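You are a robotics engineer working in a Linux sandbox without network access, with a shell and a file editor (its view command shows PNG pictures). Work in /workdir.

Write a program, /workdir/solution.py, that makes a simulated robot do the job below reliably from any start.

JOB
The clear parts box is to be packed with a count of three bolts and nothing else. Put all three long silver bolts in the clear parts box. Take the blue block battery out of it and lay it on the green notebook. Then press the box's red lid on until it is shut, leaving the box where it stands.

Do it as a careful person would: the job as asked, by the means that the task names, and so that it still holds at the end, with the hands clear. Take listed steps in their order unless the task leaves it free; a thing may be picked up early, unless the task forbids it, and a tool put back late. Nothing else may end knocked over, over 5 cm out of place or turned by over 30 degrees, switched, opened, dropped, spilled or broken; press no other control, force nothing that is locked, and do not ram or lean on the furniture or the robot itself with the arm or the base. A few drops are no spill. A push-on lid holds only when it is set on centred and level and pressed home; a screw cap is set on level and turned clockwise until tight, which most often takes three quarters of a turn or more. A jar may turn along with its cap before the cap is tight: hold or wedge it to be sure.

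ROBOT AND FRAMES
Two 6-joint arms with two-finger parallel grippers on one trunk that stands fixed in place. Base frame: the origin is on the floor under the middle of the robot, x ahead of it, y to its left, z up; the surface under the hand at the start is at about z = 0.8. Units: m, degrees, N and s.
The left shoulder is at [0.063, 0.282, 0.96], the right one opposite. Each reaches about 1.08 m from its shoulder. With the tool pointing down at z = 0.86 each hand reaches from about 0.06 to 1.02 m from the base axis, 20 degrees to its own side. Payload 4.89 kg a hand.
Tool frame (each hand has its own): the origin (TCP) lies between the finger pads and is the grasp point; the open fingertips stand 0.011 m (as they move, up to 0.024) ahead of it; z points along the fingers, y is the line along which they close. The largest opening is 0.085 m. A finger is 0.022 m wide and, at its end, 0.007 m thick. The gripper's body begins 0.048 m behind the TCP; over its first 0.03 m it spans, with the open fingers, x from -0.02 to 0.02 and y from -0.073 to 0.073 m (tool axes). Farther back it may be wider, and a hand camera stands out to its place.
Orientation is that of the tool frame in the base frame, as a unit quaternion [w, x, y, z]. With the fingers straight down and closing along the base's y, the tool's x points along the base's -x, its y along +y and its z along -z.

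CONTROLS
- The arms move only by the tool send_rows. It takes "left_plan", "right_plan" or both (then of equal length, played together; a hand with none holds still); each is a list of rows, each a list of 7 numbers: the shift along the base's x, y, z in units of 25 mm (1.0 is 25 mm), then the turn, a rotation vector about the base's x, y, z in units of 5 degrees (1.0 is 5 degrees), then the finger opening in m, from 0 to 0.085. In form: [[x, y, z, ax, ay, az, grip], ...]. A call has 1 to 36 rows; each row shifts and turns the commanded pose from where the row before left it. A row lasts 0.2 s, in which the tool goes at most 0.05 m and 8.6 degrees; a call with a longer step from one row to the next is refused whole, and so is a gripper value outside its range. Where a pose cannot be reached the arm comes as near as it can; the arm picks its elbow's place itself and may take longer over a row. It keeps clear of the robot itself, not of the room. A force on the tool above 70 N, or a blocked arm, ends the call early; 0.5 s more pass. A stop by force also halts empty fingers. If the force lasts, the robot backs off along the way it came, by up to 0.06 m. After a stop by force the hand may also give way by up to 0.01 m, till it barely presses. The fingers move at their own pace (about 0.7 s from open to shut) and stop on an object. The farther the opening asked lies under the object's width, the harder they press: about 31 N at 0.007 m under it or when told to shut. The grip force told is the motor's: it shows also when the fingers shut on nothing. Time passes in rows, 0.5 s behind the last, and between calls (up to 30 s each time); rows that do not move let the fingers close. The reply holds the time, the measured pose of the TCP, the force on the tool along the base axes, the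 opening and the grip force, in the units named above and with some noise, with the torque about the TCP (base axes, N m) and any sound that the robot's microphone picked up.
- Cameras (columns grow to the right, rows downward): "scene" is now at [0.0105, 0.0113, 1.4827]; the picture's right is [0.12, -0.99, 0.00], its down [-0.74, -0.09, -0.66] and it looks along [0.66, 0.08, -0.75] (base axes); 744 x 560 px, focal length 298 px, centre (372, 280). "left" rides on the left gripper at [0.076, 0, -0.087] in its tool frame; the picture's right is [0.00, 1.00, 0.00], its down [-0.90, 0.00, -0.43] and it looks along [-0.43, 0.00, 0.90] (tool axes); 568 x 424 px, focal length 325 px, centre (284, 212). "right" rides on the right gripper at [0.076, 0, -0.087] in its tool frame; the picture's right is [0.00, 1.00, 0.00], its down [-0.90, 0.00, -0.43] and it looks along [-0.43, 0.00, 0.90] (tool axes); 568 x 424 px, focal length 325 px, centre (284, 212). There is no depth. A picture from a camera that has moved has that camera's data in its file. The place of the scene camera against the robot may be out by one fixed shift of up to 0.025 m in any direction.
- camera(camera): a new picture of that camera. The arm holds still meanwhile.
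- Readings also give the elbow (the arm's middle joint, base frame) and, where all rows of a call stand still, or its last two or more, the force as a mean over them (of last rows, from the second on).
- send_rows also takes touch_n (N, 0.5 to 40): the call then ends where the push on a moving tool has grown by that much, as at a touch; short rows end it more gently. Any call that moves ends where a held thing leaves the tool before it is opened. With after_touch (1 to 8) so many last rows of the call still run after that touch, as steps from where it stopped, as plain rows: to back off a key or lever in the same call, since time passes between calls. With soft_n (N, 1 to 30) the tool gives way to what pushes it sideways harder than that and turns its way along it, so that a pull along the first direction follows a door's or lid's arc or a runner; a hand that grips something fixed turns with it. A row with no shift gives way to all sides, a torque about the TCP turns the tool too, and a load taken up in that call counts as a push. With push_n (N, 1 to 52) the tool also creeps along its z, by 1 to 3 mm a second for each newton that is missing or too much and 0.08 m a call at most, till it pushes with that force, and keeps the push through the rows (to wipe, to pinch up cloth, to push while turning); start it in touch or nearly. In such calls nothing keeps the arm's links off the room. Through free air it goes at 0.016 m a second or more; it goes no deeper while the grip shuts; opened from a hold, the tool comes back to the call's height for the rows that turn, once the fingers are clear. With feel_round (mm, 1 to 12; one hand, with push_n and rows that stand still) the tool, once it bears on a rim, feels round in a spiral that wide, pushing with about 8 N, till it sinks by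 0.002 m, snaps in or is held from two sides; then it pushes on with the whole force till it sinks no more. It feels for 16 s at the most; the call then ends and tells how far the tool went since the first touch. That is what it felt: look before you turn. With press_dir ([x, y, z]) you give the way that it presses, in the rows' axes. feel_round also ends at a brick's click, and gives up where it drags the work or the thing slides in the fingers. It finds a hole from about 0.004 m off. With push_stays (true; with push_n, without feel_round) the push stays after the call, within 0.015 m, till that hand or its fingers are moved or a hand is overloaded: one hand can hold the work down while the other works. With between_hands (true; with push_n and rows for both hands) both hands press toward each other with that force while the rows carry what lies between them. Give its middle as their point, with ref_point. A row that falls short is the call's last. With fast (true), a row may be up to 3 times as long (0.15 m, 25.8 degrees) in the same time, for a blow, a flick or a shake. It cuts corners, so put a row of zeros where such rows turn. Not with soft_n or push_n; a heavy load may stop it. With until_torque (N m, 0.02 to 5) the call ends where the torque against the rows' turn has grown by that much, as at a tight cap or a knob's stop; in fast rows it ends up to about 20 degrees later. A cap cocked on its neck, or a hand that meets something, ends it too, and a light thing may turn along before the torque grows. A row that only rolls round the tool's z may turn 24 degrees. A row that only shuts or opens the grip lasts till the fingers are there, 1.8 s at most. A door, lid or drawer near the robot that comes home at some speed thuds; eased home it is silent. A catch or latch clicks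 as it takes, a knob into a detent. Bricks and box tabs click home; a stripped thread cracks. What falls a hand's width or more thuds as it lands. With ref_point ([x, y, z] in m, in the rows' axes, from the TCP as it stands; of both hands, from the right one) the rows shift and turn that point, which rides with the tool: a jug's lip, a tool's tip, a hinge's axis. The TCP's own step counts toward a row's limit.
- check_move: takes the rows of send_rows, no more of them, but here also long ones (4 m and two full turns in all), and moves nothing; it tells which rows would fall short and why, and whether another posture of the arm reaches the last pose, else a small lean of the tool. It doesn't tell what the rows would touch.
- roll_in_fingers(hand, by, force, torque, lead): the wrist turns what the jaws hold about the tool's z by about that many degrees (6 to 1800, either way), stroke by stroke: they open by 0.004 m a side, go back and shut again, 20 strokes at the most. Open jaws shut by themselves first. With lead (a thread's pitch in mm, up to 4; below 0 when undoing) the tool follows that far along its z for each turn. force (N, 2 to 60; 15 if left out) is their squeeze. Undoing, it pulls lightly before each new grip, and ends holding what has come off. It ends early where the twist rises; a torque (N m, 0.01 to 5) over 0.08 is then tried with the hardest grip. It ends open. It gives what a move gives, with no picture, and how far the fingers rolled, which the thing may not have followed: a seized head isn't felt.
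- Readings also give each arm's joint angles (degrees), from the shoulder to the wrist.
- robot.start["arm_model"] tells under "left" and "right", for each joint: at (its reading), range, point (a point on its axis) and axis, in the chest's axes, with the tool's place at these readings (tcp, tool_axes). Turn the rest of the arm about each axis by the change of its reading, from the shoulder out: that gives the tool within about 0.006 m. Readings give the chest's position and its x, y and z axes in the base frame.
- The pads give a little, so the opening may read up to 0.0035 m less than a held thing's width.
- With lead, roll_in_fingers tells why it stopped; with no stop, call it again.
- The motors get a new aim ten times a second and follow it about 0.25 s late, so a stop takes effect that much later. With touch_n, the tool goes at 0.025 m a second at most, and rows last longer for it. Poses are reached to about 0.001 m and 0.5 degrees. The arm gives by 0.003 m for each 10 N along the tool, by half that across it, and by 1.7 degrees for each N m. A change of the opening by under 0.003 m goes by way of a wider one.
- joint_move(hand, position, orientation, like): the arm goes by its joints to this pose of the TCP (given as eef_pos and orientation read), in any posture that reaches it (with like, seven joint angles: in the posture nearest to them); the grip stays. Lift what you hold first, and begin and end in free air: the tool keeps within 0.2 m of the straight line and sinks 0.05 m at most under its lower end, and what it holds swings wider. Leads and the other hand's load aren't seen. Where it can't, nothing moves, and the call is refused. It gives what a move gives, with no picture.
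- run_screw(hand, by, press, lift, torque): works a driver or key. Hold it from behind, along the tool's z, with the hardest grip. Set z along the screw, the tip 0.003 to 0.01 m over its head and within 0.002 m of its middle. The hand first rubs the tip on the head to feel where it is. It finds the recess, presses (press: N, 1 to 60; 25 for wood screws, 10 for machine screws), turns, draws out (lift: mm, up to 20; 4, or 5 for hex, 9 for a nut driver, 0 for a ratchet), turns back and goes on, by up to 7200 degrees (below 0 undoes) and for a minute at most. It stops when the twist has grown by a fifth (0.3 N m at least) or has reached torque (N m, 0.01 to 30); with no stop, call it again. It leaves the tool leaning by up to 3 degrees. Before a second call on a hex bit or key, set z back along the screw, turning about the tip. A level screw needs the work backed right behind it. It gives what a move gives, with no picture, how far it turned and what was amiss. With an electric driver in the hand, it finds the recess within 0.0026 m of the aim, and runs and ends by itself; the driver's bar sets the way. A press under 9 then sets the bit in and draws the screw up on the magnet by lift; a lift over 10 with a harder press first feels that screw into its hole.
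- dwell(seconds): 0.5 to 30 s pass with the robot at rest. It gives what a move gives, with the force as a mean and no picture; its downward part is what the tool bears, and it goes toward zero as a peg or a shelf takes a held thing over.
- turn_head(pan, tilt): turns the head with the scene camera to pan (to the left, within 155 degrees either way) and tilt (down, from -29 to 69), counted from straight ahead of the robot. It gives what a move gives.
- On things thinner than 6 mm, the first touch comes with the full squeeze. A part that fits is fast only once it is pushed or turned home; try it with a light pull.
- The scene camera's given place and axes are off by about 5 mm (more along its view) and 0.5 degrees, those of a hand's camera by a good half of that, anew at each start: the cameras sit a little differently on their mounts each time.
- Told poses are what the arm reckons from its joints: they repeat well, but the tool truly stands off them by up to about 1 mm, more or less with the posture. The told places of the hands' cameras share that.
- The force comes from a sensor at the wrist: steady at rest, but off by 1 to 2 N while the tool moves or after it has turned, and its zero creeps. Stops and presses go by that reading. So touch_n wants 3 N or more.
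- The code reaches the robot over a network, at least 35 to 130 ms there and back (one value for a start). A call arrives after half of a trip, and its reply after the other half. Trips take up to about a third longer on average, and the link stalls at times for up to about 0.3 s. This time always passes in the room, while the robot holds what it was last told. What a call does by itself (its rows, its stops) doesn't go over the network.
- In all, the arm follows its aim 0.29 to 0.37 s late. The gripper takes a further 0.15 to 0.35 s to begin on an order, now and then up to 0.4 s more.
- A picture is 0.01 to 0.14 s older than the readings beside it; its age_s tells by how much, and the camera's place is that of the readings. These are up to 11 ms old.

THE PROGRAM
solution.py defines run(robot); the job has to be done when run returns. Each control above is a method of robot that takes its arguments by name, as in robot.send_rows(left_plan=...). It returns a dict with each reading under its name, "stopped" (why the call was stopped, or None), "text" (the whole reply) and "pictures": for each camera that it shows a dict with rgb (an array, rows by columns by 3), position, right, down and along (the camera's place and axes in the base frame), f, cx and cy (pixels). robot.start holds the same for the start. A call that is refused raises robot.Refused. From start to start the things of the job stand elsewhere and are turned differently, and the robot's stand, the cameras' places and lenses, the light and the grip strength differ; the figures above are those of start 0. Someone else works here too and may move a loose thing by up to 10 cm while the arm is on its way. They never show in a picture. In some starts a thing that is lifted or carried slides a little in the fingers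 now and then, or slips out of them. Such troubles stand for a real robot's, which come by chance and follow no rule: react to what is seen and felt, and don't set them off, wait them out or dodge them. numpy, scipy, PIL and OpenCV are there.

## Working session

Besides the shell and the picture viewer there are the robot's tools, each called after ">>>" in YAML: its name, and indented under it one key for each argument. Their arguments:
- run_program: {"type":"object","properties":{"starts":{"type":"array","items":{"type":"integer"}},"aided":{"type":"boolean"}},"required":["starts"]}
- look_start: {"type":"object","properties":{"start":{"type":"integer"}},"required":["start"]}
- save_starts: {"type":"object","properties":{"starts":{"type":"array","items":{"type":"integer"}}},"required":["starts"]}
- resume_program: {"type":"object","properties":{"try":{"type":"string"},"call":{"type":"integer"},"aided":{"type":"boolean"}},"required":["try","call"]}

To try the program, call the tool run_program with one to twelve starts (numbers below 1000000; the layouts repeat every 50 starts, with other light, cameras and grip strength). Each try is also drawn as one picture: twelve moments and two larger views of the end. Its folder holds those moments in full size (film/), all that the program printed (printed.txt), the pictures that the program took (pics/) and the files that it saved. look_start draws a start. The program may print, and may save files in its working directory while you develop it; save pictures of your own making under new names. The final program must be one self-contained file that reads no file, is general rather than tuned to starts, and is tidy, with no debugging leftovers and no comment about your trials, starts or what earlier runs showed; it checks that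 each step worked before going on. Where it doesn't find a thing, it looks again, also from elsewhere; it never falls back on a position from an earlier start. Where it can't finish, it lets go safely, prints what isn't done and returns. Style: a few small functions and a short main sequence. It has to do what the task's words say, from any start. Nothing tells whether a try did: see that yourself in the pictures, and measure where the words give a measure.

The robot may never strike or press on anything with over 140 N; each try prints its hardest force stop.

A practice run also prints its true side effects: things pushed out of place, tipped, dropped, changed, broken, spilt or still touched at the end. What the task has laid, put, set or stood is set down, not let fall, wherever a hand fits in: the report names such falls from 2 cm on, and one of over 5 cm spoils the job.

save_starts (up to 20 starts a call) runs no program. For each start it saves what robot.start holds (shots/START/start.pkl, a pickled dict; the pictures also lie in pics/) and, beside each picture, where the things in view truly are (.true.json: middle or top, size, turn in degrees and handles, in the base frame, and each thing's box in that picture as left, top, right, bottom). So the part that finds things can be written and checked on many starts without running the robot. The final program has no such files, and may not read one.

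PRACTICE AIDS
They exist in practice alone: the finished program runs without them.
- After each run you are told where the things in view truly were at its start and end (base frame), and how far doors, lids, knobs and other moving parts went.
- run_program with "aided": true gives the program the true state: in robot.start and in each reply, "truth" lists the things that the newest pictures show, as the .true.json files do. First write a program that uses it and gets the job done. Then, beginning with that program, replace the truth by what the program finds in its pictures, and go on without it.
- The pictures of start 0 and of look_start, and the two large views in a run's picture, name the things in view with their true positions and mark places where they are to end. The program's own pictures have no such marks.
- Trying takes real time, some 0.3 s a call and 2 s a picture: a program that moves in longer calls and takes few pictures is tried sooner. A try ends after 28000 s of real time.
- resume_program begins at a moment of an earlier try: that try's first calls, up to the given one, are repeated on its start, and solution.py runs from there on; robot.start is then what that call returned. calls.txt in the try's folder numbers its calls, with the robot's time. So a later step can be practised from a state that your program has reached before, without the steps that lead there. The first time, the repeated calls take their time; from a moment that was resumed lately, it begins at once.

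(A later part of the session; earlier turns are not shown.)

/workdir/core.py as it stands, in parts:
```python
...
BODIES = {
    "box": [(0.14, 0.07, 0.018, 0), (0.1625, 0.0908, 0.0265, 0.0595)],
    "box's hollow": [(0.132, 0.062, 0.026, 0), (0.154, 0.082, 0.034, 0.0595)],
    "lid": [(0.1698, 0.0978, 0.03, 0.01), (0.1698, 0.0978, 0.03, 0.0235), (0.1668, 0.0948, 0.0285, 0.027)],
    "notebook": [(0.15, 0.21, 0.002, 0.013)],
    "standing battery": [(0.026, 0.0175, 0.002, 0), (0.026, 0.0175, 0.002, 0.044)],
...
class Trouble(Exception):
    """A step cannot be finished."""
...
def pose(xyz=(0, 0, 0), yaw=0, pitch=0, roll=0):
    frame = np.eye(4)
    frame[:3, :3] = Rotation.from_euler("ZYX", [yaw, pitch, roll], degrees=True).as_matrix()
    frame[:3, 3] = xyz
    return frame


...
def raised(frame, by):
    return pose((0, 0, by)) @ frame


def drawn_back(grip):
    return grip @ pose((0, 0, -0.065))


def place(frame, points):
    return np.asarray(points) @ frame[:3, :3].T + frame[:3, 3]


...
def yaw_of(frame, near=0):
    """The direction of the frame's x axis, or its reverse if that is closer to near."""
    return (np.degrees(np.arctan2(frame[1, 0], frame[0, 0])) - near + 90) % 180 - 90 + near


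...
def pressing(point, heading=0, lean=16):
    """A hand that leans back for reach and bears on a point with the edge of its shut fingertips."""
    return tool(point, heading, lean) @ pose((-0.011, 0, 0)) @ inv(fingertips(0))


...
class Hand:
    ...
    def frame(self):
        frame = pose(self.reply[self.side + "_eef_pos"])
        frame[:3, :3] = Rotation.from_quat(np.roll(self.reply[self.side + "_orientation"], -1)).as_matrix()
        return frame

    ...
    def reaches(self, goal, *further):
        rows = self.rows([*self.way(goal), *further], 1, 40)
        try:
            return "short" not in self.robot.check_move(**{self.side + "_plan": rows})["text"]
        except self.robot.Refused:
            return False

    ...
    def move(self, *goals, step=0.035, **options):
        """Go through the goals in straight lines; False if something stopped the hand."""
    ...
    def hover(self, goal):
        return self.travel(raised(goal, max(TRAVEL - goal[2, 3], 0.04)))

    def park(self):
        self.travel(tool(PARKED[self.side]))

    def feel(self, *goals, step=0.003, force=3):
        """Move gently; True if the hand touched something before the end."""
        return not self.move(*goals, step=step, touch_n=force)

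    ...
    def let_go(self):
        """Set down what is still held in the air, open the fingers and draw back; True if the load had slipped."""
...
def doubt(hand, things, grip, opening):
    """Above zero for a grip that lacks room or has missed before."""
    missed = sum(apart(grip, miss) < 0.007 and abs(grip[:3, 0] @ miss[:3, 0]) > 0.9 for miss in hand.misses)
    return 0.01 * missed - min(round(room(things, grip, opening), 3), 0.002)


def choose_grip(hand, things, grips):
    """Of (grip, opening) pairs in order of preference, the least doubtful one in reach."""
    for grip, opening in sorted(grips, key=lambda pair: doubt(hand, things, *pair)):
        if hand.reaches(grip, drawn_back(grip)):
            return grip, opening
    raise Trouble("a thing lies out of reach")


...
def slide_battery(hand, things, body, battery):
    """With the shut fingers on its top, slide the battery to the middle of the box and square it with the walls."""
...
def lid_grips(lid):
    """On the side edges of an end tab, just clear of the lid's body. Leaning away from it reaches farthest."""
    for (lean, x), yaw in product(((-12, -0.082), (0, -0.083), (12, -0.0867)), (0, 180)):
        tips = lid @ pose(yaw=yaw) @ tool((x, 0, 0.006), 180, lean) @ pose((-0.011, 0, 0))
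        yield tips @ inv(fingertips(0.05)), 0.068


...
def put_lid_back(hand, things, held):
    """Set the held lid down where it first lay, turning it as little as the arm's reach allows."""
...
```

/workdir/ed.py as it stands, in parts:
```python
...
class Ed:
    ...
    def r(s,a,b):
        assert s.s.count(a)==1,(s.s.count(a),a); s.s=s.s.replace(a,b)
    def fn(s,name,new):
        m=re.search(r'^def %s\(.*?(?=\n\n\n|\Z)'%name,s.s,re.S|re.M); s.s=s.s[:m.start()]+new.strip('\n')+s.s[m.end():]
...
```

```bash
cd /workdir && cat dev.py; cat sum.sh det.sh; cat inbox.py; cat e_lid.py; cat lidsum.sh; cat ed.py
```

```text
# ---- development wrapper ----
import pickle, time, traceback
np.set_printoptions(suppress=True, precision=1, linewidth=220)
def log(*a): print(*a, file=open('log.txt', 'a'))
def fmt(v):
    if isinstance(v, np.ndarray) and v.shape == (4, 4):
        a = heading_and_tilt(v)[:3] if v[2, 2] < -0.2 else Rotation.from_matrix(v[:3, :3]).as_euler('ZYX', degrees=True)
        return '<%.1f %.1f %.1f|%.1f %.1f %.1f>' % (*v[:3, 3] * 1000, *a)
    if isinstance(v, (list, tuple)): return '[' + ' '.join(map(fmt, v)) + ']'
    if isinstance(v, (float, np.floating)): return '%.4g' % v
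    if isinstance(v, (Picture, Hand, dict)): return ''
    return str(v)
SHOTS, STATE = [], {'truth': [], 'seen': []}
def traced(name, show=()):
    f = globals()[name]
    def g(*a, **k):
        r = f(*a, **k); log(name, *[fmt(a[i]) for i in show], '->', fmt(r)); return r
    globals()[name] = g
for n, s in dict(fit=[1], find_bolts=[], choose_grip=[], pick_bolt=[], put_bolt=[], find_battery=[], lay_battery=[], pick_lid=[], carry_lid=[], seated=[1], press_lid=[], fetch_lid=[], put_lid_back=[]).items():
    if n in globals(): traced(n, s)
_move, _grip, _look = Hand.move, Hand.grip, Hand.look
def move(self, *goals, **k):
    ok = _move(self, *goals, **k); r = self.reply; s = r['stopped'] or ''
    log('  t%.0f' % r['clock'], 'feel' if 'touch_n' in k else 'move', fmt(self.frame()), 'err', (self.frame() - goals[-1])[:3, 3] * 1000, 'gap', self.gap(), 'F', np.round(r[self.side + '_force']), 'TOUCH' if 'as was asked' in s else 'SLIP' if 'left the tool' in s else s[:90], r.get('heard') or '')
    return ok
def grip(self, *o):
    g = _grip(self, *o); log('  grip %.4f ->' % o[-1], g, 'F', np.round(self.reply[self.side + '_force']), self.reply['stopped'] or '', self.reply.get('heard') or ''); return g
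def look(self, **k):
    STATE['hand'] = self; p = _look(self, **k)
    SHOTS.append((traceback.extract_stack()[-2].name + '<' + traceback.extract_stack()[-3].name, STATE['shot'], STATE['truth'], self.frame()[:3, 3], self.frame()[:3, :3], self.gap(), self.mount))
    log('  look #%d' % (len(SHOTS) - 1), SHOTS[-1][0])
    return p
Hand.move, Hand.grip, Hand.look = move, grip, look
class Spy:
    def __init__(s, r): s.r = r
    def __getattr__(s, n): return getattr(s.r, n)
    def camera(s, camera):
        o = s.r.camera(camera=camera); STATE['shot'] = o['pictures'][camera]; STATE['truth'] = o.get('truth') or []
        for t in STATE['truth']:
            if t['name'] in ('lid', 'long bolt', 'block battery', 'notebook', 'clear parts box') and 'yaw' in t:
                k = (t['name'], t['centre'], t['yaw'], t['tilt'])
                if k not in STATE['seen']: STATE['seen'].append(k); log('      TRUE', *k)
        return o
_run = run
def run(robot):
    t0 = time.process_time()
    try: globals().get('experiment', _run)(Spy(robot))
    finally:
        log('cpu', round(time.process_time() - t0), 'shots', len(SHOTS)); pickle.dump(SHOTS, open('shots.pkl', 'wb'))
#!/bin/bash
for d in "$@"; do echo "== $d"; grep -E "^(pick_|put_|lay_|press_|seated|find_batt|CHANGE|cpu|RESULT)|SLIP|stopped" runs/$d/log.txt | sed -E 's/ err .* gap/ gap/; s/_bolt -> True//; s/ -> True/+/; s/ -> False/-/; s/find_battery -> \[(\w+) .*/\1/; s/^seated <\S+ \S+ (\S+)\|.*>/z\1/; s/CHANGE (.)\w+ /\1/; s/\|.*SLIP/> SLIP/' | cut -c1-100 | tr '\n' ';'; echo; done
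#!/bin/bash
grep -E "choose|TOUCH|grip 0.0000|SLIP|TRUE ($1)|RESULT|CHANGE|^find_batt" | sed -E 's/ err .* gap/ gap/; s/ +/ /g; s/ -?0.0 -?0.0>/>/g; s/\|.*TOUCH/ T/; s/ F \[.*\]//; s/TRUE long bolt/B/; s/TRUE block battery/BAT/; s/TRUE clear parts box/BOX/; s/find_battery ->//; s/ battery//; s/choose_grip ->/G/; s/grip 0.0000 ->/g/' | cut -c1-70 | tr '\n' ';'; echo
import pickle, sys, numpy as np
for d in sys.argv[1:]:
    S = pickle.load(open(d + '/shots.pkl', 'rb')); best = None
    for s in S:
        b = [t for t in s[2] if t['name'] == 'long bolt']; box = [t for t in s[2] if t['name'] == 'clear parts box']
        if box and len(b) == 3: best = sum(np.hypot(*(np.array(t['centre']) - box[0]['centre'])[:2]) < 0.06 and t['centre'][2] > 0.805 for t in b)
    print(d[5:], best, end='; ')
class Seated(Exception): pass
def press_lid(hand, things): raise Seated()
def truth_of(name):
    return [(t['centre'], t['yaw'], t['tilt']) for t in STATE['truth'] if t['name'] == name]
def experiment(robot):
    hand, things = Hand(robot, "left", robot.start), {}
    rng = np.random.default_rng(int(robot.start['pictures']['left']['rgb'].sum()) % 100000)
    survey(hand, things); move_battery(hand, things)
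    rest = things['lid']; locate(hand, things, "box", 0.29, -135)
    for k in range(5):
        things['lid'] = rest; locate(hand, things, "lid", 0.33, -135); hand.misses = []
        TAB_GRIP = inv(pick_lid(hand, things))
        rim = raised(things["box"], RIM); near = rim @ pose((-0.2, 0, 0.035))
        pts = [0, near, raised(rim, 0.03)]
        rows = hand.rows([p @ TAB_GRIP for p in pts[1:]], 0.025, 7)
        n = int(len(rows) * (0.35 + 0.65 * (k + rng.uniform()) / 5 if k < 2 else rng.uniform(0.35, 0.65)))
        rows = rows[:n + 2]
        for r in rows[-2:]: r[6] = 0.07
        hand.send(rows); hand.opening = 0.07; hand.load = None
        things['lid'] = rest; at = hand.frame() @ inv(TAB_GRIP)
        hand.view(at, 0.33, -135); log('RESULT drop', n, truth_of('lid'))
        try:
            _locate = locate
            first = [1]
            def loc(h, t, name, *a, **k):
                if first and name == 'lid': first.pop(); t['lid'] = at
                return _locate(h, t, name, *a, **k)
            globals()['locate'] = loc
            close_box(hand, things)
        except Seated: log('RESULT ok', round(hand.reply['clock']), truth_of('clear parts box'))
        except Trouble as t: log('RESULT FAIL', t); hand.let_go(); return
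        finally: globals()['locate'] = _locate
        if hand.heard_snap: log('RESULT snapped'); return
        held = pick_lid(hand, things)
        if held is None: log('RESULT lost on return'); hand.let_go(); return
        put_lid_back(hand, things, held); hand.let_go()
for d in runs/$1*; do echo $d; grep -E "RESULT|^fetch|^put_lid|pick_lid -> None" $d/log.txt | sed 's/RESULT //; s/ -> None//' | tr -d '[](,)' | tr '\n' ';'; echo; done
import re
class Ed:
    def __init__(s,f='core.py'): s.f=f; s.s=open(f).read()
    def r(s,a,b):
        assert s.s.count(a)==1,(s.s.count(a),a); s.s=s.s.replace(a,b)
    def fn(s,name,new):
        m=re.search(r'^def %s\(.*?(?=\n\n\n|\Z)'%name,s.s,re.S|re.M); s.s=s.s[:m.start()]+new.strip('\n')+s.s[m.end():]
    def __enter__(s): return s
    def __exit__(s,t,*a):
        if t is None: open(s.f,'w').write(s.s)
```

```bash
cd /workdir && cat core.py dev.py > solution.py && python -c "import ast;ast.parse(open('solution.py').read())" && ./det.sh "lid|block" < runs/057_start153/log.txt | tail -c 2500
```

```text
-82.9 843.5|-143.0 17.1 1.0> 0.068]; g 0.05 ; TRUE lid [0.816, -0.02, 0.915] -141.0 16;G [<621.5 -249.3 827.0|-135.7 6.3 -9.2> 0.05]; TRUE lid [0.692, -0.182, 0.908] -136.0 2; t207 feel <621.2 -249.7 824.3 T ; TRUE lid [0.691, -0.182, 0.818] -136.0 0;G [<621.3 -249.9 823.3|-136.1 8.0 -8.4> 0.068]; g 0.05 ; TRUE lid [0.691, -0.182, 0.914] -136.0 0; TRUE lid [0.833, 0.013, 0.913] -135.0 0; TRUE lid [0.975, 0.155, 0.904] -135.0 3; t257 feel <906.6 85.1 865.6 T ; TRUE lid [0.975, 0.155, 0.861] -135.0 0;RESULT ok 265 [([0.975, 0.155, 0.83], -135.0, 0)];G [<906.0 86.7 865.1|-135.2 7.7 -8.8> 0.068]; g 0.05 ; TRUE lid [0.975, 0.155, 0.914] -135.0 0;G [<619.0 -250.8 822.4|-135.1 8.2 -8.8> 0.05]; TRUE lid [0.689, -0.181, 0.908] -135.0 1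; t286 feel <619.3 -250.0 823.0 T ;G [<619.5 -249.7 823.2|-134.9 7.9 -8.6> 0.068]; g 0.05 ; TRUE lid [0.688, -0.18, 0.915] -135.0 1; BAT [0.776, 0.002, 0.826] -88.0 90; TRUE lid [0.865, 0.035, 0.825] -129.0 4;RESULT drop 11 [([0.865, 0.035, 0.825], -129.0, 4)];G [<804.9 -40.3 840.7|-128.9 4.6 -4.0> 0.068]; t324 feel <806.2 -39.2 857.2 T ; BAT [0.776, 0.002, 0.826] -86.0 90;G [<804.8 -40.3 840.4|-128.8 4.6 -4.2> 0.068]; t337 feel <805.4 -39.1 857.0 T ;G [<804.8 -40.4 840.6|-128.9 4.7 -4.0> 0.068];G [<804.8 -40.6 840.6|-128.9 4.7 -4.0> 0.068]; t373 feel <805.4 -39.6 856.8 T ;G [<804.6 -40.2 840.5|-128.9 4.6 -4.0> 0.068]; t388 feel <806.2 -39.4 856.8 T ;G [<804.8 -40.4 840.6|-128.8 4.6 -4.2> 0.068];G [<804.9 -40.5 840.2|-128.8 4.6 -4.1> 0.068]; t426 feel <805.3 -38.9 857.1 T ;G [<804.6 -40.2 840.6|-128.9 4.7 -3.9> 0.068]; t440 feel <805.8 -39.2 856.8 T ;G [<804.7 -40.1 840.6|-128.9 4.6 -4.1> 0.068]; t459 feel <805.2 -38.9 857.4 T ;G [<804.8 -40.1 840.6|-128.9 4.7 -3.9> 0.068]; t481 feel <806.0 -38.9 856.8 T ;G [<804.7 -40.1 840.4|-128.8 4.7 -4.1> 0.068]; t497 feel <805.0 -38.4 856.9 T ; BAT [0.776, 0.001, 0.826] -86.0 90;G [<804.9 -40.4 840.4|-128.9 4.6 -4.1> 0.068]; t517 feel <806.6 -39.6 857.3 T ;G [<804.5 -40.3 840.4|-128.9 4.6 -4.2> 0.068]; t539 feel <805.1 -39.0 856.6 T ;G [<804.6 -40.3 840.8|-128.9 4.6 -4.0> 0.068]; t552 feel <806.0 -38.8 856.9 T ; BAT [0.776, 0.001, 0.826] -85.0 90;G [<804.9 -40.4 840.5|-128.9 4.8 -4.0> 0.068]; t572 feel <805.8 -39.2 857.0 T ;G [<804.9 -40.4 840.5|-128.9 4.7 -4.1> 0.068]; t593 feel <806.0 -39.1 856.9 T ;G [<804.8 -40.2 840.6|-128.8 4.6 -4.3> 0.068]; t606 feel <805.8 -39.4 856.9 T ;G [<804.7 -40.4 840.7|-128.9 4.7 -4.1> 0.068]; t625 feel <806.4 -38.8 857.2 T ;RESULT FAIL the lid did not snap shut;
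```

>>> run_program:
  starts: [167]
  aided: true

```text
start 167: the program ran to its end; ended at 320 s after 209 calls; force stops 0; side effects: none; picture: runs/058_start167/film.png
truly, at the start (base frame, m): long bolt middle [0.765, 0.11, 0.817], turned -32.0 degrees; clear parts box middle [0.905, 0.226, 0.83], turned -135.0 degrees; long bolt middle [0.68, 0.163, 0.817], turned -32.0 degrees; long bolt middle [0.722, 0.042, 0.817], turned -32.0 degrees; block battery middle [0.88, 0.202, 0.828], turned -135.0 degrees; notebook middle [0.7, 0.103, 0.806], turned 58.0 degrees; lid middle [0.619, -0.109, 0.818], turned -135.0 degrees; hand brush middle [0.498, -0.062, 0.818], turned -132.0 degrees; pliers middle [0.674, -0.221, 0.808], turned -143.0 degrees; cross screwdriver middle [0.824, -0.074, 0.815], turned -131.0 degrees; insulating tape middle [0.679, -0.396, 0.809], turned -135.0 degrees; black fan lead middle [0.836, -0.263, 0.802]
truly, at the end (base frame, m): clear parts box middle [0.906, 0.226, 0.83], turned -135.0 degrees; block battery middle [0.7, 0.109, 0.822], turned -170.0 degrees; notebook middle [0.7, 0.103, 0.806], turned 58.0 degrees; lid middle [0.906, 0.226, 0.859], turned -135.0 degrees; cross screwdriver middle [0.824, -0.074, 0.815], turned -131.0 degrees; hand brush middle [0.498, -0.062, 0.818], turned -132.0 degrees; spare servo middle [0.962, 0.021, 0.821], turned -150.0 degrees; hex key middle [1.015, 0.124, 0.802], turned -125.0 degrees; pliers middle [0.674, -0.221, 0.808], turned -143.0 degrees; spare servo middle [1.039, 0.021, 0.821], turned -110.0 degrees; burnt out servo middle [1.015, -0.06, 0.82], turned -127.0 degrees
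truly, parts that move: fan rotor turns from 0 (shut) to 360 (open) degrees: 0 at the start, 0 to 0 on the way, 0 at the end; top tool cabinet drawer slides from 0 (shut) to 315 (open) mm: 0 at the start, 0 to 0 on the way, 0 at the end; upper arm link turns from 15 (shut) to 165 (open) degrees: 42.8 at the start, 42.8 to 42.8 on the way, 42.8 at the end; second tool cabinet drawer slides from 0 (shut) to 315 (open) mm: 0 at the start, 0 to 0 on the way, 0 at the end
The lid slipped out of the fingers.
```

```bash
cd /workdir && ./sum.sh 058_start167; python inbox.py runs/058*
```

```text
== 058_start167
standing;pick;put;T326;pick;put;T186;pick;put;T54;standing;lay_battery+;standing;lay_battery+;flat;z799.8-;  t240 move <550.5 -177.6 918.5> SLIP ;pick_lid -> None;z799.7-;pick_lid -> <90.5 -0.6 42.5|-180.2 0.2 -12.1>;z842.8+;z842.0+;press_lid -> None;flat;cpu 13 shots 40;
058_start167 3; 
```

>>> run_program:
  starts: [200,201,202,203,204,205,206,207,208,209]
  aided: true

```text
start 200: the program ran to its end; ended at 283 s after 197 calls; force stops 0; side effects: none; picture: runs/059_start200/film.png
truly, at the start (base frame, m): long bolt middle [0.63, -0.009, 0.817], turned 127.0 degrees; clear parts box middle [0.87, 0.12, 0.83], turned -135.0 degrees; long bolt middle [0.69, -0.09, 0.817], turned 127.0 degrees; long bolt middle [0.694, 0.038, 0.817], turned 127.0 degrees; block battery middle [0.845, 0.096, 0.828], turned -135.0 degrees; notebook middle [0.693, -0.027, 0.806], turned -143.0 degrees; pliers middle [0.638, -0.327, 0.808], turned -143.0 degrees; lid middle [0.583, -0.216, 0.818], turned -135.0 degrees; insulating tape middle [0.644, -0.502, 0.809], turned -135.0 degrees; hand brush middle [0.462, -0.169, 0.818], turned -132.0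 degrees; black fan lead middle [0.801, -0.369, 0.802]; cross screwdriver middle [0.788, -0.18, 0.815], turned -131.0 degrees; fan rotor middle [0.912, -0.459, 0.848], turned to 0.0 degrees (shut 0.0, open 360.0); black banana plug middle [0.916, -0.259, 0.804], turned -135.0 degrees; test fan middle [0.912, -0.459, 0.844], turned -135.0 degrees; red fan lead middle [0.934, -0.348, 0.802]
truly, at the end (base frame, m): clear parts box middle [0.871, 0.121, 0.83], turned -135.0 degrees; block battery middle [0.689, -0.027, 0.822], turned -170.0 degrees; notebook middle [0.693, -0.027, 0.806], turned -143.0 degrees; lid middle [0.871, 0.121, 0.859], turned -135.0 degrees; cross screwdriver middle [0.788, -0.18, 0.815], turned -131.0 degrees; spare servo middle [0.926, -0.085, 0.821], turned -150.0 degrees; hand brush middle [0.462, -0.169, 0.818], turned -132.0 degrees; hex key middle [0.979, 0.018, 0.802], turned -125.0 degrees; pliers middle [0.638, -0.327, 0.808], turned -143.0 degrees; spare servo middle [1.004, -0.085, 0.821], turned -110.0 degrees; insulating tape middle [0.644, -0.502, 0.809], turned -135.0 degrees; burnt out servo middle [0.979, -0.166, 0.82], turned -127.0 degrees
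truly, parts that move: fan rotor turns from 0 (shut) to 360 (open) degrees: 0 at the start, 0 to 0 on the way, 0 at the end; top tool cabinet drawer slides from 0 (shut) to 315 (open) mm: 0 at the start, 0 to 0 on the way, 0 at the end; second tool cabinet drawer slides from 0 (shut) to 315 (open) mm: 0 at the start, 0 to 0 on the way, 0 at the end; board socket slides from 0 (shut) to 0 (open) mm: -0 at the start, -0 to -0 on the way, -0 at the end; reset button slides from 0 (shut) to 1 (open) mm: -0 at the start, -0 to -0 on the way, -0 at the end

start 201: the program ran to its end; ended at 288 s after 191 calls; force stops 0; side effects: none; picture: runs/059_start201/film.png
truly, at the start (base frame, m): long bolt middle [0.725, 0.105, 0.817], turned 40.0 degrees; clear parts box middle [0.905, 0.156, 0.83], turned -135.0 degrees; long bolt middle [0.648, 0.042, 0.817], turned 40.0 degrees; long bolt middle [0.776, 0.044, 0.817], turned 40.0 degrees; block battery middle [0.88, 0.131, 0.828], turned -135.0 degrees; notebook middle [0.711, 0.042, 0.806], turned 130.0 degrees; hand brush middle [0.498, -0.133, 0.818], turned -132.0 degrees; lid middle [0.619, -0.18, 0.818], turned -135.0 degrees; pliers middle [0.673, -0.291, 0.808], turned -143.0 degrees; cross screwdriver middle [0.824, -0.145, 0.815], turned -131.0 degrees; insulating tape middle [0.679, -0.467, 0.809], turned -135.0 degrees; black fan lead middle [0.836, -0.333, 0.802]
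truly, at the end (base frame, m): clear parts box middle [0.905, 0.155, 0.83], turned -135.0 degrees; block battery middle [0.708, 0.047, 0.822], turned -170.0 degrees; notebook middle [0.711, 0.042, 0.806], turned 130.0 degrees; lid middle [0.905, 0.155, 0.859], turned -135.0 degrees; cross screwdriver middle [0.824, -0.145, 0.815], turned -131.0 degrees; hand brush middle [0.498, -0.133, 0.818], turned -132.0 degrees; spare servo middle [0.962, -0.049, 0.821], turned -150.0 degrees; pliers middle [0.673, -0.291, 0.808], turned -143.0 degrees; spare servo middle [1.039, -0.049, 0.821], turned -110.0 degrees; insulating tape middle [0.679, -0.467, 0.809], turned -135.0 degrees; burnt out servo middle [1.015, -0.131, 0.82], turned -127.0 degrees
truly, parts that move: fan rotor turns from 0 (shut) to 360 (open) degrees: 0 at the start, 0 to 0 on the way, 0 at the end; top tool cabinet drawer slides from 0 (shut) to 315 (open) mm: 0 at the start, 0 to 0 on the way, 0 at the end; upper arm link turns from 15 (shut) to 165 (open) degrees: 42.8 at the start, 42.8 to 42.8 on the way, 42.8 at the end; second tool cabinet drawer slides from 0 (shut) to 315 (open) mm: 0 at the start, 0 to 0 on the way, 0 at the end; board socket slides from 0 (shut) to 0 (open) mm: -0 at the start, -0 to -0 on the way, -0 at the end

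start 202: the program ran to its end; ended at 304 s after 220 calls; force stops 0; side effects: none; picture: runs/059_start202/film.png
truly, at the start (base frame, m): long bolt middle [0.688, 0.025, 0.817], turned 134.0 degrees; clear parts box middle [0.976, 0.156, 0.83], turned -135.0 degrees; long bolt middle [0.757, -0.047, 0.817], turned 134.0 degrees; long bolt middle [0.746, 0.08, 0.817], turned 134.0 degrees; block battery middle [0.951, 0.131, 0.828], turned -135.0 degrees; notebook middle [0.752, 0.016, 0.806], turned -136.0 degrees; hand brush middle [0.568, -0.133, 0.818], turned -132.0 degrees; lid middle [0.689, -0.18, 0.818], turned -135.0 degrees; pliers middle [0.744, -0.291, 0.808], turned -143.0 degrees
truly, at the end (base frame, m): clear parts box middle [0.976, 0.156, 0.83], turned -135.0 degrees; block battery middle [0.75, 0.016, 0.822], turned -170.0 degrees; notebook middle [0.752, 0.015, 0.806], turned -136.0 degrees; lid middle [0.976, 0.156, 0.859], turned -135.0 degrees; cross screwdriver middle [0.894, -0.145, 0.815], turned -131.0 degrees; hand brush middle [0.568, -0.133, 0.818], turned -132.0 degrees; spare servo middle [1.032, -0.049, 0.821], turned -150.0 degrees; pliers middle [0.744, -0.291, 0.808], turned -143.0 degrees
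truly, parts that move: fan rotor turns from 0 (shut) to 360 (open) degrees: 0 at the start, 0 to 0 on the way, 0 at the end; top tool cabinet drawer slides from 0 (shut) to 315 (open) mm: 0 at the start, 0 to 0 on the way, 0 at the end; second tool cabinet drawer slides from 0 (shut) to 315 (open) mm: 0 at the start, 0 to 0 on the way, 0 at the end
The fingers missed the bolt.

start 203: the program ran to its end; ended at 311 s after 220 calls; force stops 0; side effects: none; picture: runs/059_start203/film.png
truly, at the start (base frame, m): long bolt middle [0.712, 0.001, 0.817], turned 136.0 degrees; clear parts box middle [0.976, 0.156, 0.83], turned -135.0 degrees; long bolt middle [0.784, -0.069, 0.817], turned 136.0 degrees; long bolt middle [0.768, 0.058, 0.817], turned 136.0 degrees; block battery middle [0.951, 0.131, 0.828], turned -135.0 degrees; notebook middle [0.777, -0.006, 0.806], turned -134.0 degrees; hand brush middle [0.568, -0.133, 0.818], turned -132.0 degrees; lid middle [0.689, -0.18, 0.818], turned -135.0 degrees; pliers middle [0.744, -0.291, 0.808], turned -143.0 degrees; insulating tape middle [0.75, -0.467, 0.809], turned -135.0 degrees
truly, at the end (base frame, m): clear parts box middle [0.976, 0.156, 0.83], turned -135.0 degrees; block battery middle [0.775, -0.006, 0.822], turned -170.0 degrees; notebook middle [0.777, -0.006, 0.806], turned -134.0 degrees; cross screwdriver middle [0.894, -0.145, 0.815], turned -131.0 degrees; lid middle [0.976, 0.156, 0.859], turned -135.0 degrees; hand brush middle [0.568, -0.133, 0.818], turned -132.0 degrees; spare servo middle [1.032, -0.049, 0.821], turned -150.0 degrees; pliers middle [0.744, -0.291, 0.808], turned -143.0 degrees; spare servo middle [1.11, -0.049, 0.821], turned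 -110.0 degrees; burnt out servo middle [1.085, -0.131, 0.82], turned -127.0 degrees
truly, parts that move: fan rotor turns from 0 (shut) to 360 (open) degrees: 0 at the start, 0 to 0 on the way, 0 at the end; top tool cabinet drawer slides from 0 (shut) to 315 (open) mm: 0 at the start, 0 to 0 on the way, 0 at the end; upper arm link turns from 15 (shut) to 165 (open) degrees: 42.8 at the start, 42.8 to 42.8 on the way, 42.8 at the end; second tool cabinet drawer slides from 0 (shut) to 315 (open) mm: 0 at the start, 0 to 0 on the way, 0 at the end
The fingers missed the bolt.

start 204: the program ran to its end; ended at 326 s after 237 calls; force stops 0; side effects: none; picture: runs/059_start204/film.png
truly, at the start (base frame, m): long bolt middle [0.753, -0.072, 0.817], turned -129.0 degrees; clear parts box middle [0.94, 0.12, 0.83], turned -135.0 degrees; long bolt middle [0.69, -0.022, 0.817], turned -129.0 degrees; block battery middle [0.916, 0.095, 0.828], turned -135.0 degrees; notebook middle [0.754, -0.007, 0.806], turned -39.0 degrees; hand brush middle [0.533, -0.169, 0.818], turned -132.0 degrees; lid middle [0.654, -0.216, 0.818], turned -135.0 degrees; pliers middle [0.709, -0.327, 0.808], turned -143.0 degrees; insulating tape middle [0.714, -0.502, 0.809], turned -135.0 degrees; cross screwdriver middle [0.859, -0.18, 0.815], turned -131.0 degrees
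truly, at the end (base frame, m): clear parts box middle [0.94, 0.122, 0.83], turned -135.0 degrees; block battery middle [0.757, -0.007, 0.822], turned 10.0 degrees; notebook middle [0.754, -0.007, 0.806], turned -39.0 degrees; lid middle [0.94, 0.122, 0.859], turned -135.0 degrees; cross screwdriver middle [0.859, -0.18, 0.815], turned -131.0 degrees; spare servo middle [0.997, -0.085, 0.821], turned -150.0 degrees; hand brush middle [0.533, -0.169, 0.818], turned -132.0 degrees; pliers middle [0.709, -0.327, 0.808], turned -143.0 degrees; spare servo middle [1.075, -0.085, 0.821], turned -110.0 degrees; burnt out servo middle [1.05, -0.166, 0.82], turned -127.0 degrees
truly, parts that move: top tool cabinet drawer slides from 0 (shut) to 315 (open) mm: 0 at the start, 0 to 0 on the way, 0 at the end; upper arm link turns from 15 (shut) to 165 (open) degrees: 42.8 at the start, 42.8 to 42.8 on the way, 42.8 at the end; fan rotor turns from 0 (shut) to 360 (open) degrees: 0 at the start, 0 to 0 on the way, 0 at the end; second tool cabinet drawer slides from 0 (shut) to 315 (open) mm: 0 at the start, 0 to 0 on the way, 0 at the end
The fingers missed the bolt.
The battery slipped out of the fingers.

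start 205: the program ran to its end; ended at 284 s after 191 calls; force stops 0; side effects: none; picture: runs/059_start205/film.png
truly, at the start (base frame, m): long bolt middle [0.587, -0.001, 0.817], turned 143.0 degrees; clear parts box middle [0.87, 0.12, 0.83], turned -135.0 degrees; long bolt middle [0.667, -0.061, 0.817], turned 143.0 degrees; long bolt middle [0.635, 0.063, 0.817], turned 143.0 degrees; block battery middle [0.845, 0.095, 0.828], turned -135.0 degrees; notebook middle [0.652, 0.0, 0.806], turned -127.0 degrees; lid middle [0.583, -0.216, 0.818], turned -135.0 degrees; hand brush middle [0.462, -0.169, 0.818], turned -132.0 degrees; pliers middle [0.638, -0.327, 0.808], turned -143.0 degrees; cross screwdriver middle [0.788, -0.18, 0.815], turned -131.0 degrees; insulating tape middle [0.643, -0.502, 0.809], turned -135.0 degrees
truly, at the end (base frame, m): clear parts box middle [0.871, 0.119, 0.83], turned -135.0 degrees; block battery middle [0.65, 0.001, 0.822], turned -170.0 degrees; notebook middle [0.652, 0.0, 0.806], turned -127.0 degrees; lid middle [0.871, 0.119, 0.859], turned -135.0 degrees; cross screwdriver middle [0.788, -0.18, 0.815], turned -131.0 degrees; hand brush middle [0.462, -0.169, 0.818], turned -132.0 degrees; spare servo middle [0.926, -0.085, 0.821], turned -150.0 degrees; pliers middle [0.638, -0.327, 0.808], turned -143.0 degrees; insulating tape middle [0.643, -0.502, 0.809], turned -135.0 degrees
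truly, parts that move: fan rotor turns from 0 (shut) to 360 (open) degrees: 0 at the start, 0 to 0 on the way, 0 at the end; top tool cabinet drawer slides from 0 (shut) to 315 (open) mm: 0 at the start, 0 to 0 on the way, 0 at the end; second tool cabinet drawer slides from 0 (shut) to 315 (open) mm: 0 at the start, 0 to 0 on the way, 0 at the end

start 206: the program ran to its end; ended at 297 s after 199 calls; force stops 0; side effects: none; picture: runs/059_start206/film.png
truly, at the start (base frame, m): clear parts box middle [0.905, 0.156, 0.83], turned -135.0 degrees; long bolt middle [0.701, 0.089, 0.817], turned -25.0 degrees; long bolt middle [0.758, -0.025, 0.817], turned -25.0 degrees; block battery middle [0.88, 0.131, 0.828], turned -135.0 degrees; notebook middle [0.728, 0.033, 0.806], turned 65.0 degrees; hand brush middle [0.498, -0.133, 0.818], turned -132.0 degrees; lid middle [0.619, -0.18, 0.818], turned -135.0 degrees; pliers middle [0.673, -0.291, 0.808], turned -143.0 degrees
truly, at the end (base frame, m): clear parts box middle [0.906, 0.157, 0.83], turned -135.0 degrees; block battery middle [0.729, 0.036, 0.822], turned 10.0 degrees; notebook middle [0.728, 0.032, 0.806], turned 65.0 degrees; lid middle [0.906, 0.157, 0.859], turned -135.0 degrees; cross screwdriver middle [0.824, -0.145, 0.815], turned -131.0 degrees; spare servo middle [0.962, -0.049, 0.821], turned -150.0 degrees; hand brush middle [0.498, -0.133, 0.818], turned -132.0 degrees; pliers middle [0.673, -0.291, 0.808], turned -143.0 degrees; spare servo middle [1.039, -0.049, 0.821], turned -110.0 degrees; burnt out servo middle [1.015, -0.131, 0.82], turned -127.0 degrees; insulating tape middle [0.679, -0.467, 0.809], turned -135.0 degrees
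truly, parts that move: fan rotor turns from 0 (shut) to 360 (open) degrees: 0 at the start, 0 to 0 on the way, 0 at the end; top tool cabinet drawer slides from 0 (shut) to 315 (open) mm: 0 at the start, 0 to 0 on the way, 0 at the end; upper arm link turns from 15 (shut) to 165 (open) degrees: 42.8 at the start, 42.8 to 42.8 on the way, 42.8 at the end; second tool cabinet drawer slides from 0 (shut) to 315 (open) mm: 0 at the start, 0 to 0 on the way, 0 at the end

start 207: the program ran to its end; ended at 266 s after 190 calls; force stops 0; side effects: none; picture: runs/059_start207/film.png
truly, at the start (base frame, m): long bolt middle [0.672, 0.035, 0.817], turned 141.0 degrees; clear parts box middle [0.905, 0.156, 0.83], turned -135.0 degrees; long bolt middle [0.749, -0.028, 0.817], turned 141.0 degrees; long bolt middle [0.722, 0.097, 0.817], turned 141.0 degrees; block battery middle [0.88, 0.131, 0.828], turned -135.0 degrees; notebook middle [0.737, 0.034, 0.806], turned -129.0 degrees; hand brush middle [0.498, -0.133, 0.818], turned -132.0 degrees; lid middle [0.619, -0.18, 0.818], turned -135.0 degrees; pliers middle [0.673, -0.291, 0.808], turned -143.0 degrees
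truly, at the end (base frame, m): clear parts box middle [0.904, 0.156, 0.83], turned -135.0 degrees; block battery middle [0.735, 0.034, 0.822], turned 10.0 degrees; notebook middle [0.737, 0.034, 0.806], turned -129.0 degrees; lid middle [0.904, 0.156, 0.859], turned -135.0 degrees; cross screwdriver middle [0.824, -0.145, 0.815], turned -131.0 degrees; spare servo middle [0.962, -0.049, 0.821], turned -150.0 degrees; hex key middle [1.015, 0.053, 0.802], turned -125.0 degrees; hand brush middle [0.498, -0.133, 0.818], turned -132.0 degrees; pliers middle [0.673, -0.291, 0.808], turned -143.0 degrees; spare servo middle [1.039, -0.049, 0.821], turned -110.0 degrees; burnt out servo middle [1.015, -0.131, 0.82], turned -127.0 degrees; insulating tape middle [0.679, -0.467, 0.809], turned -135.0 degrees
truly, parts that move: fan rotor turns from 0 (shut) to 360 (open) degrees: 0 at the start, 0 to 0 on the way, 0 at the end; top tool cabinet drawer slides from 0 (shut) to 315 (open) mm: 0 at the start, 0 to 0 on the way, 0 at the end; second tool cabinet drawer slides from 0 (shut) to 315 (open) mm: 0 at the start, 0 to 0 on the way, 0 at the end; board socket slides from 0 (shut) to 0 (open) mm: -0 at the start, -0 to -0 on the way, -0 at the end

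start 208: the program ran to its end; ended at 301 s after 217 calls; force stops 0; side effects: none; picture: runs/059_start208/film.png
truly, at the start (base frame, m): long bolt middle [0.733, 0.087, 0.817], turned -41.0 degrees; clear parts box middle [0.87, 0.191, 0.83], turned -135.0 degrees; long bolt middle [0.658, 0.153, 0.817], turned -41.0 degrees; long bolt middle [0.68, 0.027, 0.817], turned -41.0 degrees; block battery middle [0.845, 0.166, 0.828], turned -135.0 degrees; notebook middle [0.668, 0.091, 0.806], turned 49.0 degrees; lid middle [0.583, -0.145, 0.818], turned -135.0 degrees; pliers middle [0.638, -0.256, 0.808], turned -143.0 degrees; hand brush middle [0.462, -0.098, 0.818], turned -132.0 degrees; cross screwdriver middle [0.788, -0.11, 0.815], turned -131.0 degrees; black fan lead middle [0.801, -0.298, 0.802]; insulating tape middle [0.643, -0.431, 0.809], turned -135.0 degrees
truly, at the end (base frame, m): clear parts box middle [0.87, 0.192, 0.83], turned -135.0 degrees; block battery middle [0.669, 0.096, 0.822], turned -170.0 degrees; notebook middle [0.668, 0.091, 0.806], turned 49.0 degrees; lid middle [0.87, 0.192, 0.859], turned -135.0 degrees; cross screwdriver middle [0.788, -0.11, 0.815], turned -131.0 degrees; hand brush middle [0.462, -0.098, 0.818], turned -132.0 degrees; spare servo middle [0.926, -0.014, 0.821], turned -150.0 degrees; hex key middle [0.979, 0.088, 0.802], turned -125.0 degrees; pliers middle [0.638, -0.256, 0.808], turned -143.0 degrees; insulating tape middle [0.643, -0.431, 0.809], turned -135.0 degrees; spare servo middle [1.004, -0.014, 0.821], turned -110.0 degrees
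truly, parts that move: fan rotor turns from 0 (shut) to 360 (open) degrees: 0 at the start, 0 to 0 on the way, 0 at the end; top tool cabinet drawer slides from 0 (shut) to 315 (open) mm: 0 at the start, 0 to 0 on the way, 0 at the end; second tool cabinet drawer slides from 0 (shut) to 315 (open) mm: 0 at the start, 0 to 0 on the way, 0 at the end; board socket slides from 0 (shut) to 0 (open) mm: -0 at the start, -0 to -0 on the way, -0 at the end
The fingers missed the bolt.

start 209: the program ran to its end; ended at 270 s after 189 calls; force stops 0; side effects: none; picture: runs/059_start209/film.png
truly, at the start (base frame, m): long bolt middle [0.653, -0.047, 0.817], turned -147.0 degrees; clear parts box middle [0.87, 0.12, 0.83], turned -135.0 degrees; long bolt middle [0.736, 0.008, 0.817], turned -147.0 degrees; long bolt middle [0.609, 0.02, 0.817], turned -147.0 degrees; block battery middle [0.845, 0.095, 0.828], turned -135.0 degrees; notebook middle [0.674, 0.015, 0.806], turned -57.0 degrees; lid middle [0.583, -0.216, 0.818], turned -135.0 degrees; hand brush middle [0.462, -0.169, 0.818], turned -132.0 degrees; pliers middle [0.638, -0.327, 0.808], turned -143.0 degrees; cross screwdriver middle [0.788, -0.18, 0.815], turned -131.0 degrees; black fan lead middle [0.801, -0.369, 0.802]; insulating tape middle [0.643, -0.502, 0.809], turned -135.0 degrees; spare servo middle [0.926, -0.085, 0.821], turned -150.0 degrees; black banana plug middle [0.916, -0.259, 0.804], turned -135.0 degrees
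truly, at the end (base frame, m): clear parts box middle [0.871, 0.12, 0.83], turned -135.0 degrees; block battery middle [0.676, 0.014, 0.826], turned 66.0 degrees; notebook middle [0.674, 0.015, 0.806], turned -57.0 degrees; lid middle [0.871, 0.12, 0.859], turned -135.0 degrees; cross screwdriver middle [0.788, -0.18, 0.815], turned -131.0 degrees; hand brush middle [0.462, -0.169, 0.818], turned -132.0 degrees; spare servo middle [0.926, -0.085, 0.821], turned -150.0 degrees; insulating tape middle [0.643, -0.502, 0.809], turned -135.0 degrees; pliers middle [0.638, -0.327, 0.808], turned -143.0 degrees; spare servo middle [1.004, -0.085, 0.821], turned -110.0 degrees; burnt out servo middle [0.979, -0.166, 0.82], turned -127.0 degrees
truly, parts that move: fan rotor turns from 0 (shut) to 360 (open) degrees: 0 at the start, 0 to 0 on the way, 0 at the end; top tool cabinet drawer slides from 0 (shut) to 315 (open) mm: 0 at the start, 0 to 0 on the way, 0 at the end; second tool cabinet drawer slides from 0 (shut) to 315 (open) mm: 0 at the start, 0 to 0 on the way, 0 at the end; board socket slides from 0 (shut) to 0 (open) mm: -0 at the start, -0 to -0 on the way, -0 at the end
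The battery slipped out of the fingers.
```

```bash
cd /workdir && python inbox.py runs/059*; echo; ./sum.sh 059_start{200,202,204,206,209}; grep -n -B14 -A14 "lay_battery -> False" runs/059_start209/log.txt | cut -c1-150
```

```text
059_start200 3; 059_start201 3; 059_start202 3; 059_start203 3; 059_start204 3; 059_start205 3; 059_start206 3; 059_start207 3; 059_start208 3; 059_start209 3; 
== 059_start200
standing;pick;put;T360;pick;put;T168;pick;put;T235;standing;lay_battery+;standing;lay_battery+;flat;z799.4-;pick_lid -> <91.3 0.2 42.3|-179.9 0.7 -11.7>;z842.6+;z841.8+;press_lid -> None;flat;cpu 14 shots 38;
== 059_start202
standing;pick;put;T349;pick;put;T332;pick_bolt-;F1;pick;put;T262;standing;lay_battery+;standing;lay_battery+;flat;z799.1-;pick_lid -> <90.4 0.7 41.2|-179.2 0.5 -11.8>;z842.6+;z841.5+;press_lid -> None;flat;cpu 15 shots 40;
== 059_start204
standing;pick;put;T328;pick_bolt-;F0;pick;put;T129;pick;put;T347;standing;lay_battery+;standing;  t197 move <750.0 15.6 874.7> SLIP ;lay_battery-;flat;lay_battery+;flat;z798.9-;pick_lid -> <89.9 1.6 43.1|-179.0 0.7 -12.6>;z850.5-;z842.6+;z841.4+;press_lid -> None;flat;cpu 15 shots 43;
== 059_start206
standing;pick;put;T342;pick;put;T137;pick;put;T238;standing;lay_battery+;standing;lay_battery+;flat;z799.0-;pick_lid -> <90.1 0.3 42.2|-179.9 0.3 -12.0>;z842.1+;z841.2+;press_lid -> None;flat;cpu 15 shots 40;
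== 059_start209
standing;pick;put;T328;pick;put;T189;pick;put;T181;standing;  t150 move <846.6 96.1 941.4> SLIP ;lay_battery-;edgewise;lay_battery+;edgewise;z799.2-;pick_lid -> <90.2 -1.4 42.4|-180.5 0.5 -12.0>;z843.3+;z841.7+;press_lid -> None;edgewise;cpu 14 shots 38;
124-fit box -> [1 <870.7 119.9 800.0|45.0 0.0 0.0>]
125-  t136 move <834.3 155.7 976.7|134.8 -10.4 -10.5> err [-0.6 -0.2  0.4] gap 0.0852 F [-0.  1.  1.]  
126-  look #21 view<find_battery
127-fit standing battery -> [0.9458 <845.9 94.8 804.0|45.4 0.0 0.0>]
128-  t138 move <809.7 130.6 916.5|134.9 -10.9 -10.9> err [-0.2 -0.1  0.2] gap 0.0848 F [0. 1. 0.]  
129-  look #22 view<find_battery
130-fit standing battery -> [1 <846.3 95.4 804.0|45.0 0.0 0.0>]
131-find_battery -> [standing battery <846.3 95.4 804.0|45.0 0.0 0.0>]
132-choose_grip -> [<846.3 95.4 858.6|45.0 0.0 -0.0> 0.027]
133-  t142 move <846.3 95.9 922.9|45.0 0.2 0.2> err [-0.   0.5 -0.7] gap 0.0275 F [ 1.  1. -1.]  
134-  t146 feel <846.1 96.0 859.5|45.0 0.2 0.2> err [-0.2  0.6  0.9] gap 0.0275 F [-0. -0.  1.]  
135-  grip 0.0000 -> 0.0177 F [-0. -0.  1.]  
136-  t149 move <846.4 95.9 941.6|45.0 0.3 -0.4> err [ 0.4 -0.1 -0.4] gap 0.0 F [-0. -0. -0.]  
137-  t150 move <846.6 96.1 941.4|45.0 0.1 -0.3> err [171.3  83.5  50.7] gap 0.0 F [-0. -0.  0.] SLIP 
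138:lay_battery -> False
139-  grip 0.0080 -> 0.008 F [-0. -0.  0.]  
140-  t152 move <846.8 95.8 981.4|45.0 0.2 -0.3> err [ 0.2  0.  -0.2] gap 0.008 F [-0.  0.  0.]  
141-  t156 move <834.0 156.2 1026.2|134.8 -10.6 -10.5> err [-0.7  0.3 -0.1] gap 0.0848 F [-0. -1.  0.]  
142-      TRUE long bolt [0.893, 0.147, 0.806] -28.0 150
143-      TRUE long bolt [0.881, 0.134, 0.807] -46.0 90
144-      TRUE block battery [0.882, 0.133, 0.822] 144.0 90
145-  look #23 view<locate
146-fit box -> [1 <870.5 120.0 800.0|45.0 0.0 0.0>]
147-  t157 move <810.3 131.7 976.2|135.2 -10.5 -10.6> err [-0.3 -0.4 -0.1] gap 0.0848 F [-1. -1.  0.]  
148-  look #24 view<find_battery
149-fit standing battery -> [0.7875 <883.9 135.5 804.0|50.4 0.0 0.0>]
150-fit edgewise battery -> [0.9083 <882.0 132.8 804.0|49.4 0.0 0.0>]
151-  t159 move <846.4 168.5 916.7|135.2 -10.5 -10.6> err [ 0.4 -0.2  0.4] gap 0.0848 F [-0. -1.  0.]  
152-  look #25 view<find_battery
```

```bash
cd /workdir && cp core.py core_059.py && python - <<'E'
from ed import Ed
with Ed() as e:
    e.r('''    raise Trouble("a thing lies out of reach")
''','''    raise Trouble("a thing lies out of reach")


def slide(hand, things, point, goal, turn=0):
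    """With the shut fingers on a point of a thing, slide that point to a goal and turn the thing about it."""
    start, hand.opening = choose_grip(hand, things, [(pressing(point, -turn / 2, lean), 0) for lean in (3, 16, 28)])
    if hand.hover(start) and hand.feel(raised(start, -0.008), step=0.005):
        hand.move(pose((*goal[:2, 3], point[2]), turn) @ pose(-point) @ hand.frame(), step=0.005, push_n=4)
''')
    e.fn('slide_battery','''
def centre_battery(hand, things, body, battery):
    """Slide the battery to the middle of the box and square it with the walls."""
    box = things["box"]
    skew = (yaw_of(battery) - yaw_of(box) + 45) % 90 - 45
    slide(hand, things, place(0.85 * battery + 0.15 * box, (0, 0, BODIES[body][-1][3])), box, -skew)
''')
    e.r('slide_battery(hand','centre_battery(hand')
    e.r('''def pick_lid(hand''','''def gets_at_lid(hand, things):
    grips = (grip for grip, opening in lid_grips(things["lid"]) if doubt(hand, things, grip, opening) < 0.015)
    return any(hand.reaches(grip, drawn_back(grip)) for grip in grips)


def pick_lid(hand''')
    e.fn('fetch_lid','''
def fetch_lid(hand, things):
    """The right hand puts the lid back at its place, or slides it that way if both tabs are blocked."""
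    hand.park()
    other, lid = Hand(hand.robot, "right", hand.reply), things["lid"]
    other.misses, hand.misses = hand.misses, []
    try:
        if not gets_at_lid(other, things):
            slide(other, things, place(lid, LID_MIDDLE), 0.75 * lid + 0.25 * things["lid's place"])
        elif (held := pick_lid(other, things)) is not None:
            put_lid_back(other, things, held)
    finally:
        other.let_go()
        other.park()
''')
    e.r('place(things["lid"], (0, 0, 0.023))','place(things["lid"], LID_MIDDLE)')
    e.r('LID_RESTING = 0.0425','LID_MIDDLE = (0, 0, 0.023)\nLID_RESTING = 0.0425')
    e.r('''        grips = (grip for grip, opening in lid_grips(things["lid"]) if doubt(hand, things, grip, opening) < 0.015)
        if hand.heard''','        if hand.heard')
    e.r('elif any(hand.reaches(grip, drawn_back(grip)) for grip in grips):','elif gets_at_lid(hand, things):')
E
python --version; cat core.py dev.py e_lid.py > solution.py; awk 'length>120{print FILENAME": "FNR": "length}' core.py; sh lidsum.sh 057
```

```text
Python 3.13.15
core.py: 204: 121
core.py: 480: 134
runs/057_start152
drop 8 0.825 -0.025 0.825 -136.0 4;ok 197 0.976 0.158 0.83 -135.0 0;put_lid_back;drop 10 0.852 0.031 0.825 -135.0 4;ok 285 0.976 0.156 0.83 -136.0 0;put_lid_back;drop 9 0.846 -0.026 0.82 -99.0 3;put_lid_back;ok 452 0.975 0.16 0.83 -136.0 0;put_lid_back;drop 9 0.835 -0.007 0.825 59.0 4;ok 543 0.975 0.161 0.83 -136.0 0;put_lid_back;drop 6 0.777 -0.057 0.829 46.0 11;ok 635 0.975 0.16 0.83 -136.0 0;put_lid_back;
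runs/057_start153
drop 7 0.816 -0.02 0.835 -141.0 15;put_lid_back;fetch_lid;ok 265 0.975 0.155 0.83 -135.0 0;put_lid_back;drop 11 0.865 0.035 0.825 -129.0 4;pick_lid;pick_lid;pick_lid;fetch_lid;pick_lid;pick_lid;pick_lid;fetch_lid;pick_lid;pick_lid;pick_lid;fetch_lid;pick_lid;pick_lid;pick_lid;fetch_lid;pick_lid;pick_lid;pick_lid;fetch_lid;pick_lid;pick_lid;pick_lid;fetch_lid;FAIL the lid did not snap shut;
runs/057_start165
drop 8 0.781 0.022 0.831 -139.0 10;ok 176 0.94 0.191 0.83 -135.0 0;put_lid_back;drop 10 0.817 0.069 0.829 -134.0 10;ok 267 0.941 0.191 0.83 -135.0 0;put_lid_back;drop 11 0.821 0.071 0.829 -129.0 10;ok 362 0.941 0.19 0.83 -136.0 0;put_lid_back;drop 7 0.771 0.011 0.83 -135.0 9;ok 456 0.94 0.19 0.83 -136.0 0;put_lid_back;drop 8 0.777 0.015 0.831 -132.0 9;ok 549 0.941 0.188 0.83 -136.0 0;put_lid_back;
runs/057_start167
drop 6 0.718 0.025 0.825 -139.0 4;pick_lid;ok 212 0.904 0.226 0.83 -135.0 0;put_lid_back;pick_lid;
```

>>> run_program:
  starts: [153]
  aided: true

```text
start 153: the program crashed; ended at 131 s after 92 calls; force stops 0; side effects: none; picture: runs/060_start153/film.png
truly, at the start (base frame, m): long bolt middle [0.712, 0.001, 0.817], turned 136.0 degrees; clear parts box middle [0.976, 0.156, 0.83], turned -135.0 degrees; long bolt middle [0.784, -0.069, 0.817], turned 136.0 degrees; long bolt middle [0.768, 0.058, 0.817], turned 136.0 degrees; block battery middle [0.951, 0.131, 0.828], turned -135.0 degrees; notebook middle [0.777, -0.006, 0.806], turned -134.0 degrees; hand brush middle [0.568, -0.133, 0.818], turned -132.0 degrees; lid middle [0.689, -0.18, 0.818], turned -135.0 degrees; pliers middle [0.744, -0.291, 0.808], turned -143.0 degrees
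truly, at the end (base frame, m): clear parts box middle [0.976, 0.156, 0.83], turned -135.0 degrees; block battery middle [0.774, -0.006, 0.822], turned -170.0 degrees; notebook middle [0.777, -0.006, 0.806], turned -134.0 degrees; lid middle [0.695, -0.175, 0.818], turned -136.0 degrees; hand brush middle [0.568, -0.133, 0.818], turned -132.0 degrees; pliers middle [0.744, -0.291, 0.808], turned -143.0 degrees; insulating tape middle [0.75, -0.467, 0.809], turned -135.0 degrees; black fan lead middle [0.907, -0.333, 0.802]; cross screwdriver middle [0.894, -0.145, 0.815], turned -131.0 degrees; top tool cabinet drawer middle [0.705, -0.14, 0.537], slid to 0.0 (shut 0.0, open 0.315)
truly, parts that move: fan rotor turns from 0 (shut) to 360 (open) degrees: 0 at the start, 0 to 0 on the way, 0 at the end; top tool cabinet drawer slides from 0 (shut) to 315 (open) mm: 0 at the start, 0 to 0 on the way, 0 at the end; second tool cabinet drawer slides from 0 (shut) to 315 (open) mm: 0 at the start, 0 to 0 on the way, 0 at the end
Traceback (most recent call last):
ValueError: not enough values to unpack (expected 2, got 0)

During handling of the above exception, another exception occurred:

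Traceback (most recent call last):
  File "solution.py", line 879, in run
    try: globals().get('experiment', _run)(Spy(robot))
         ~~~~~~~~~~~~~~~~~~~~~~~~~~~~~~~~~^^^^^^^^^^^^
  File "solution.py", line 893, in experiment
    TAB_GRIP = inv(pick_lid(hand, things))
numpy.linalg.LinAlgError: 0-dimensional array given. Array must be at least two-dimensional
```

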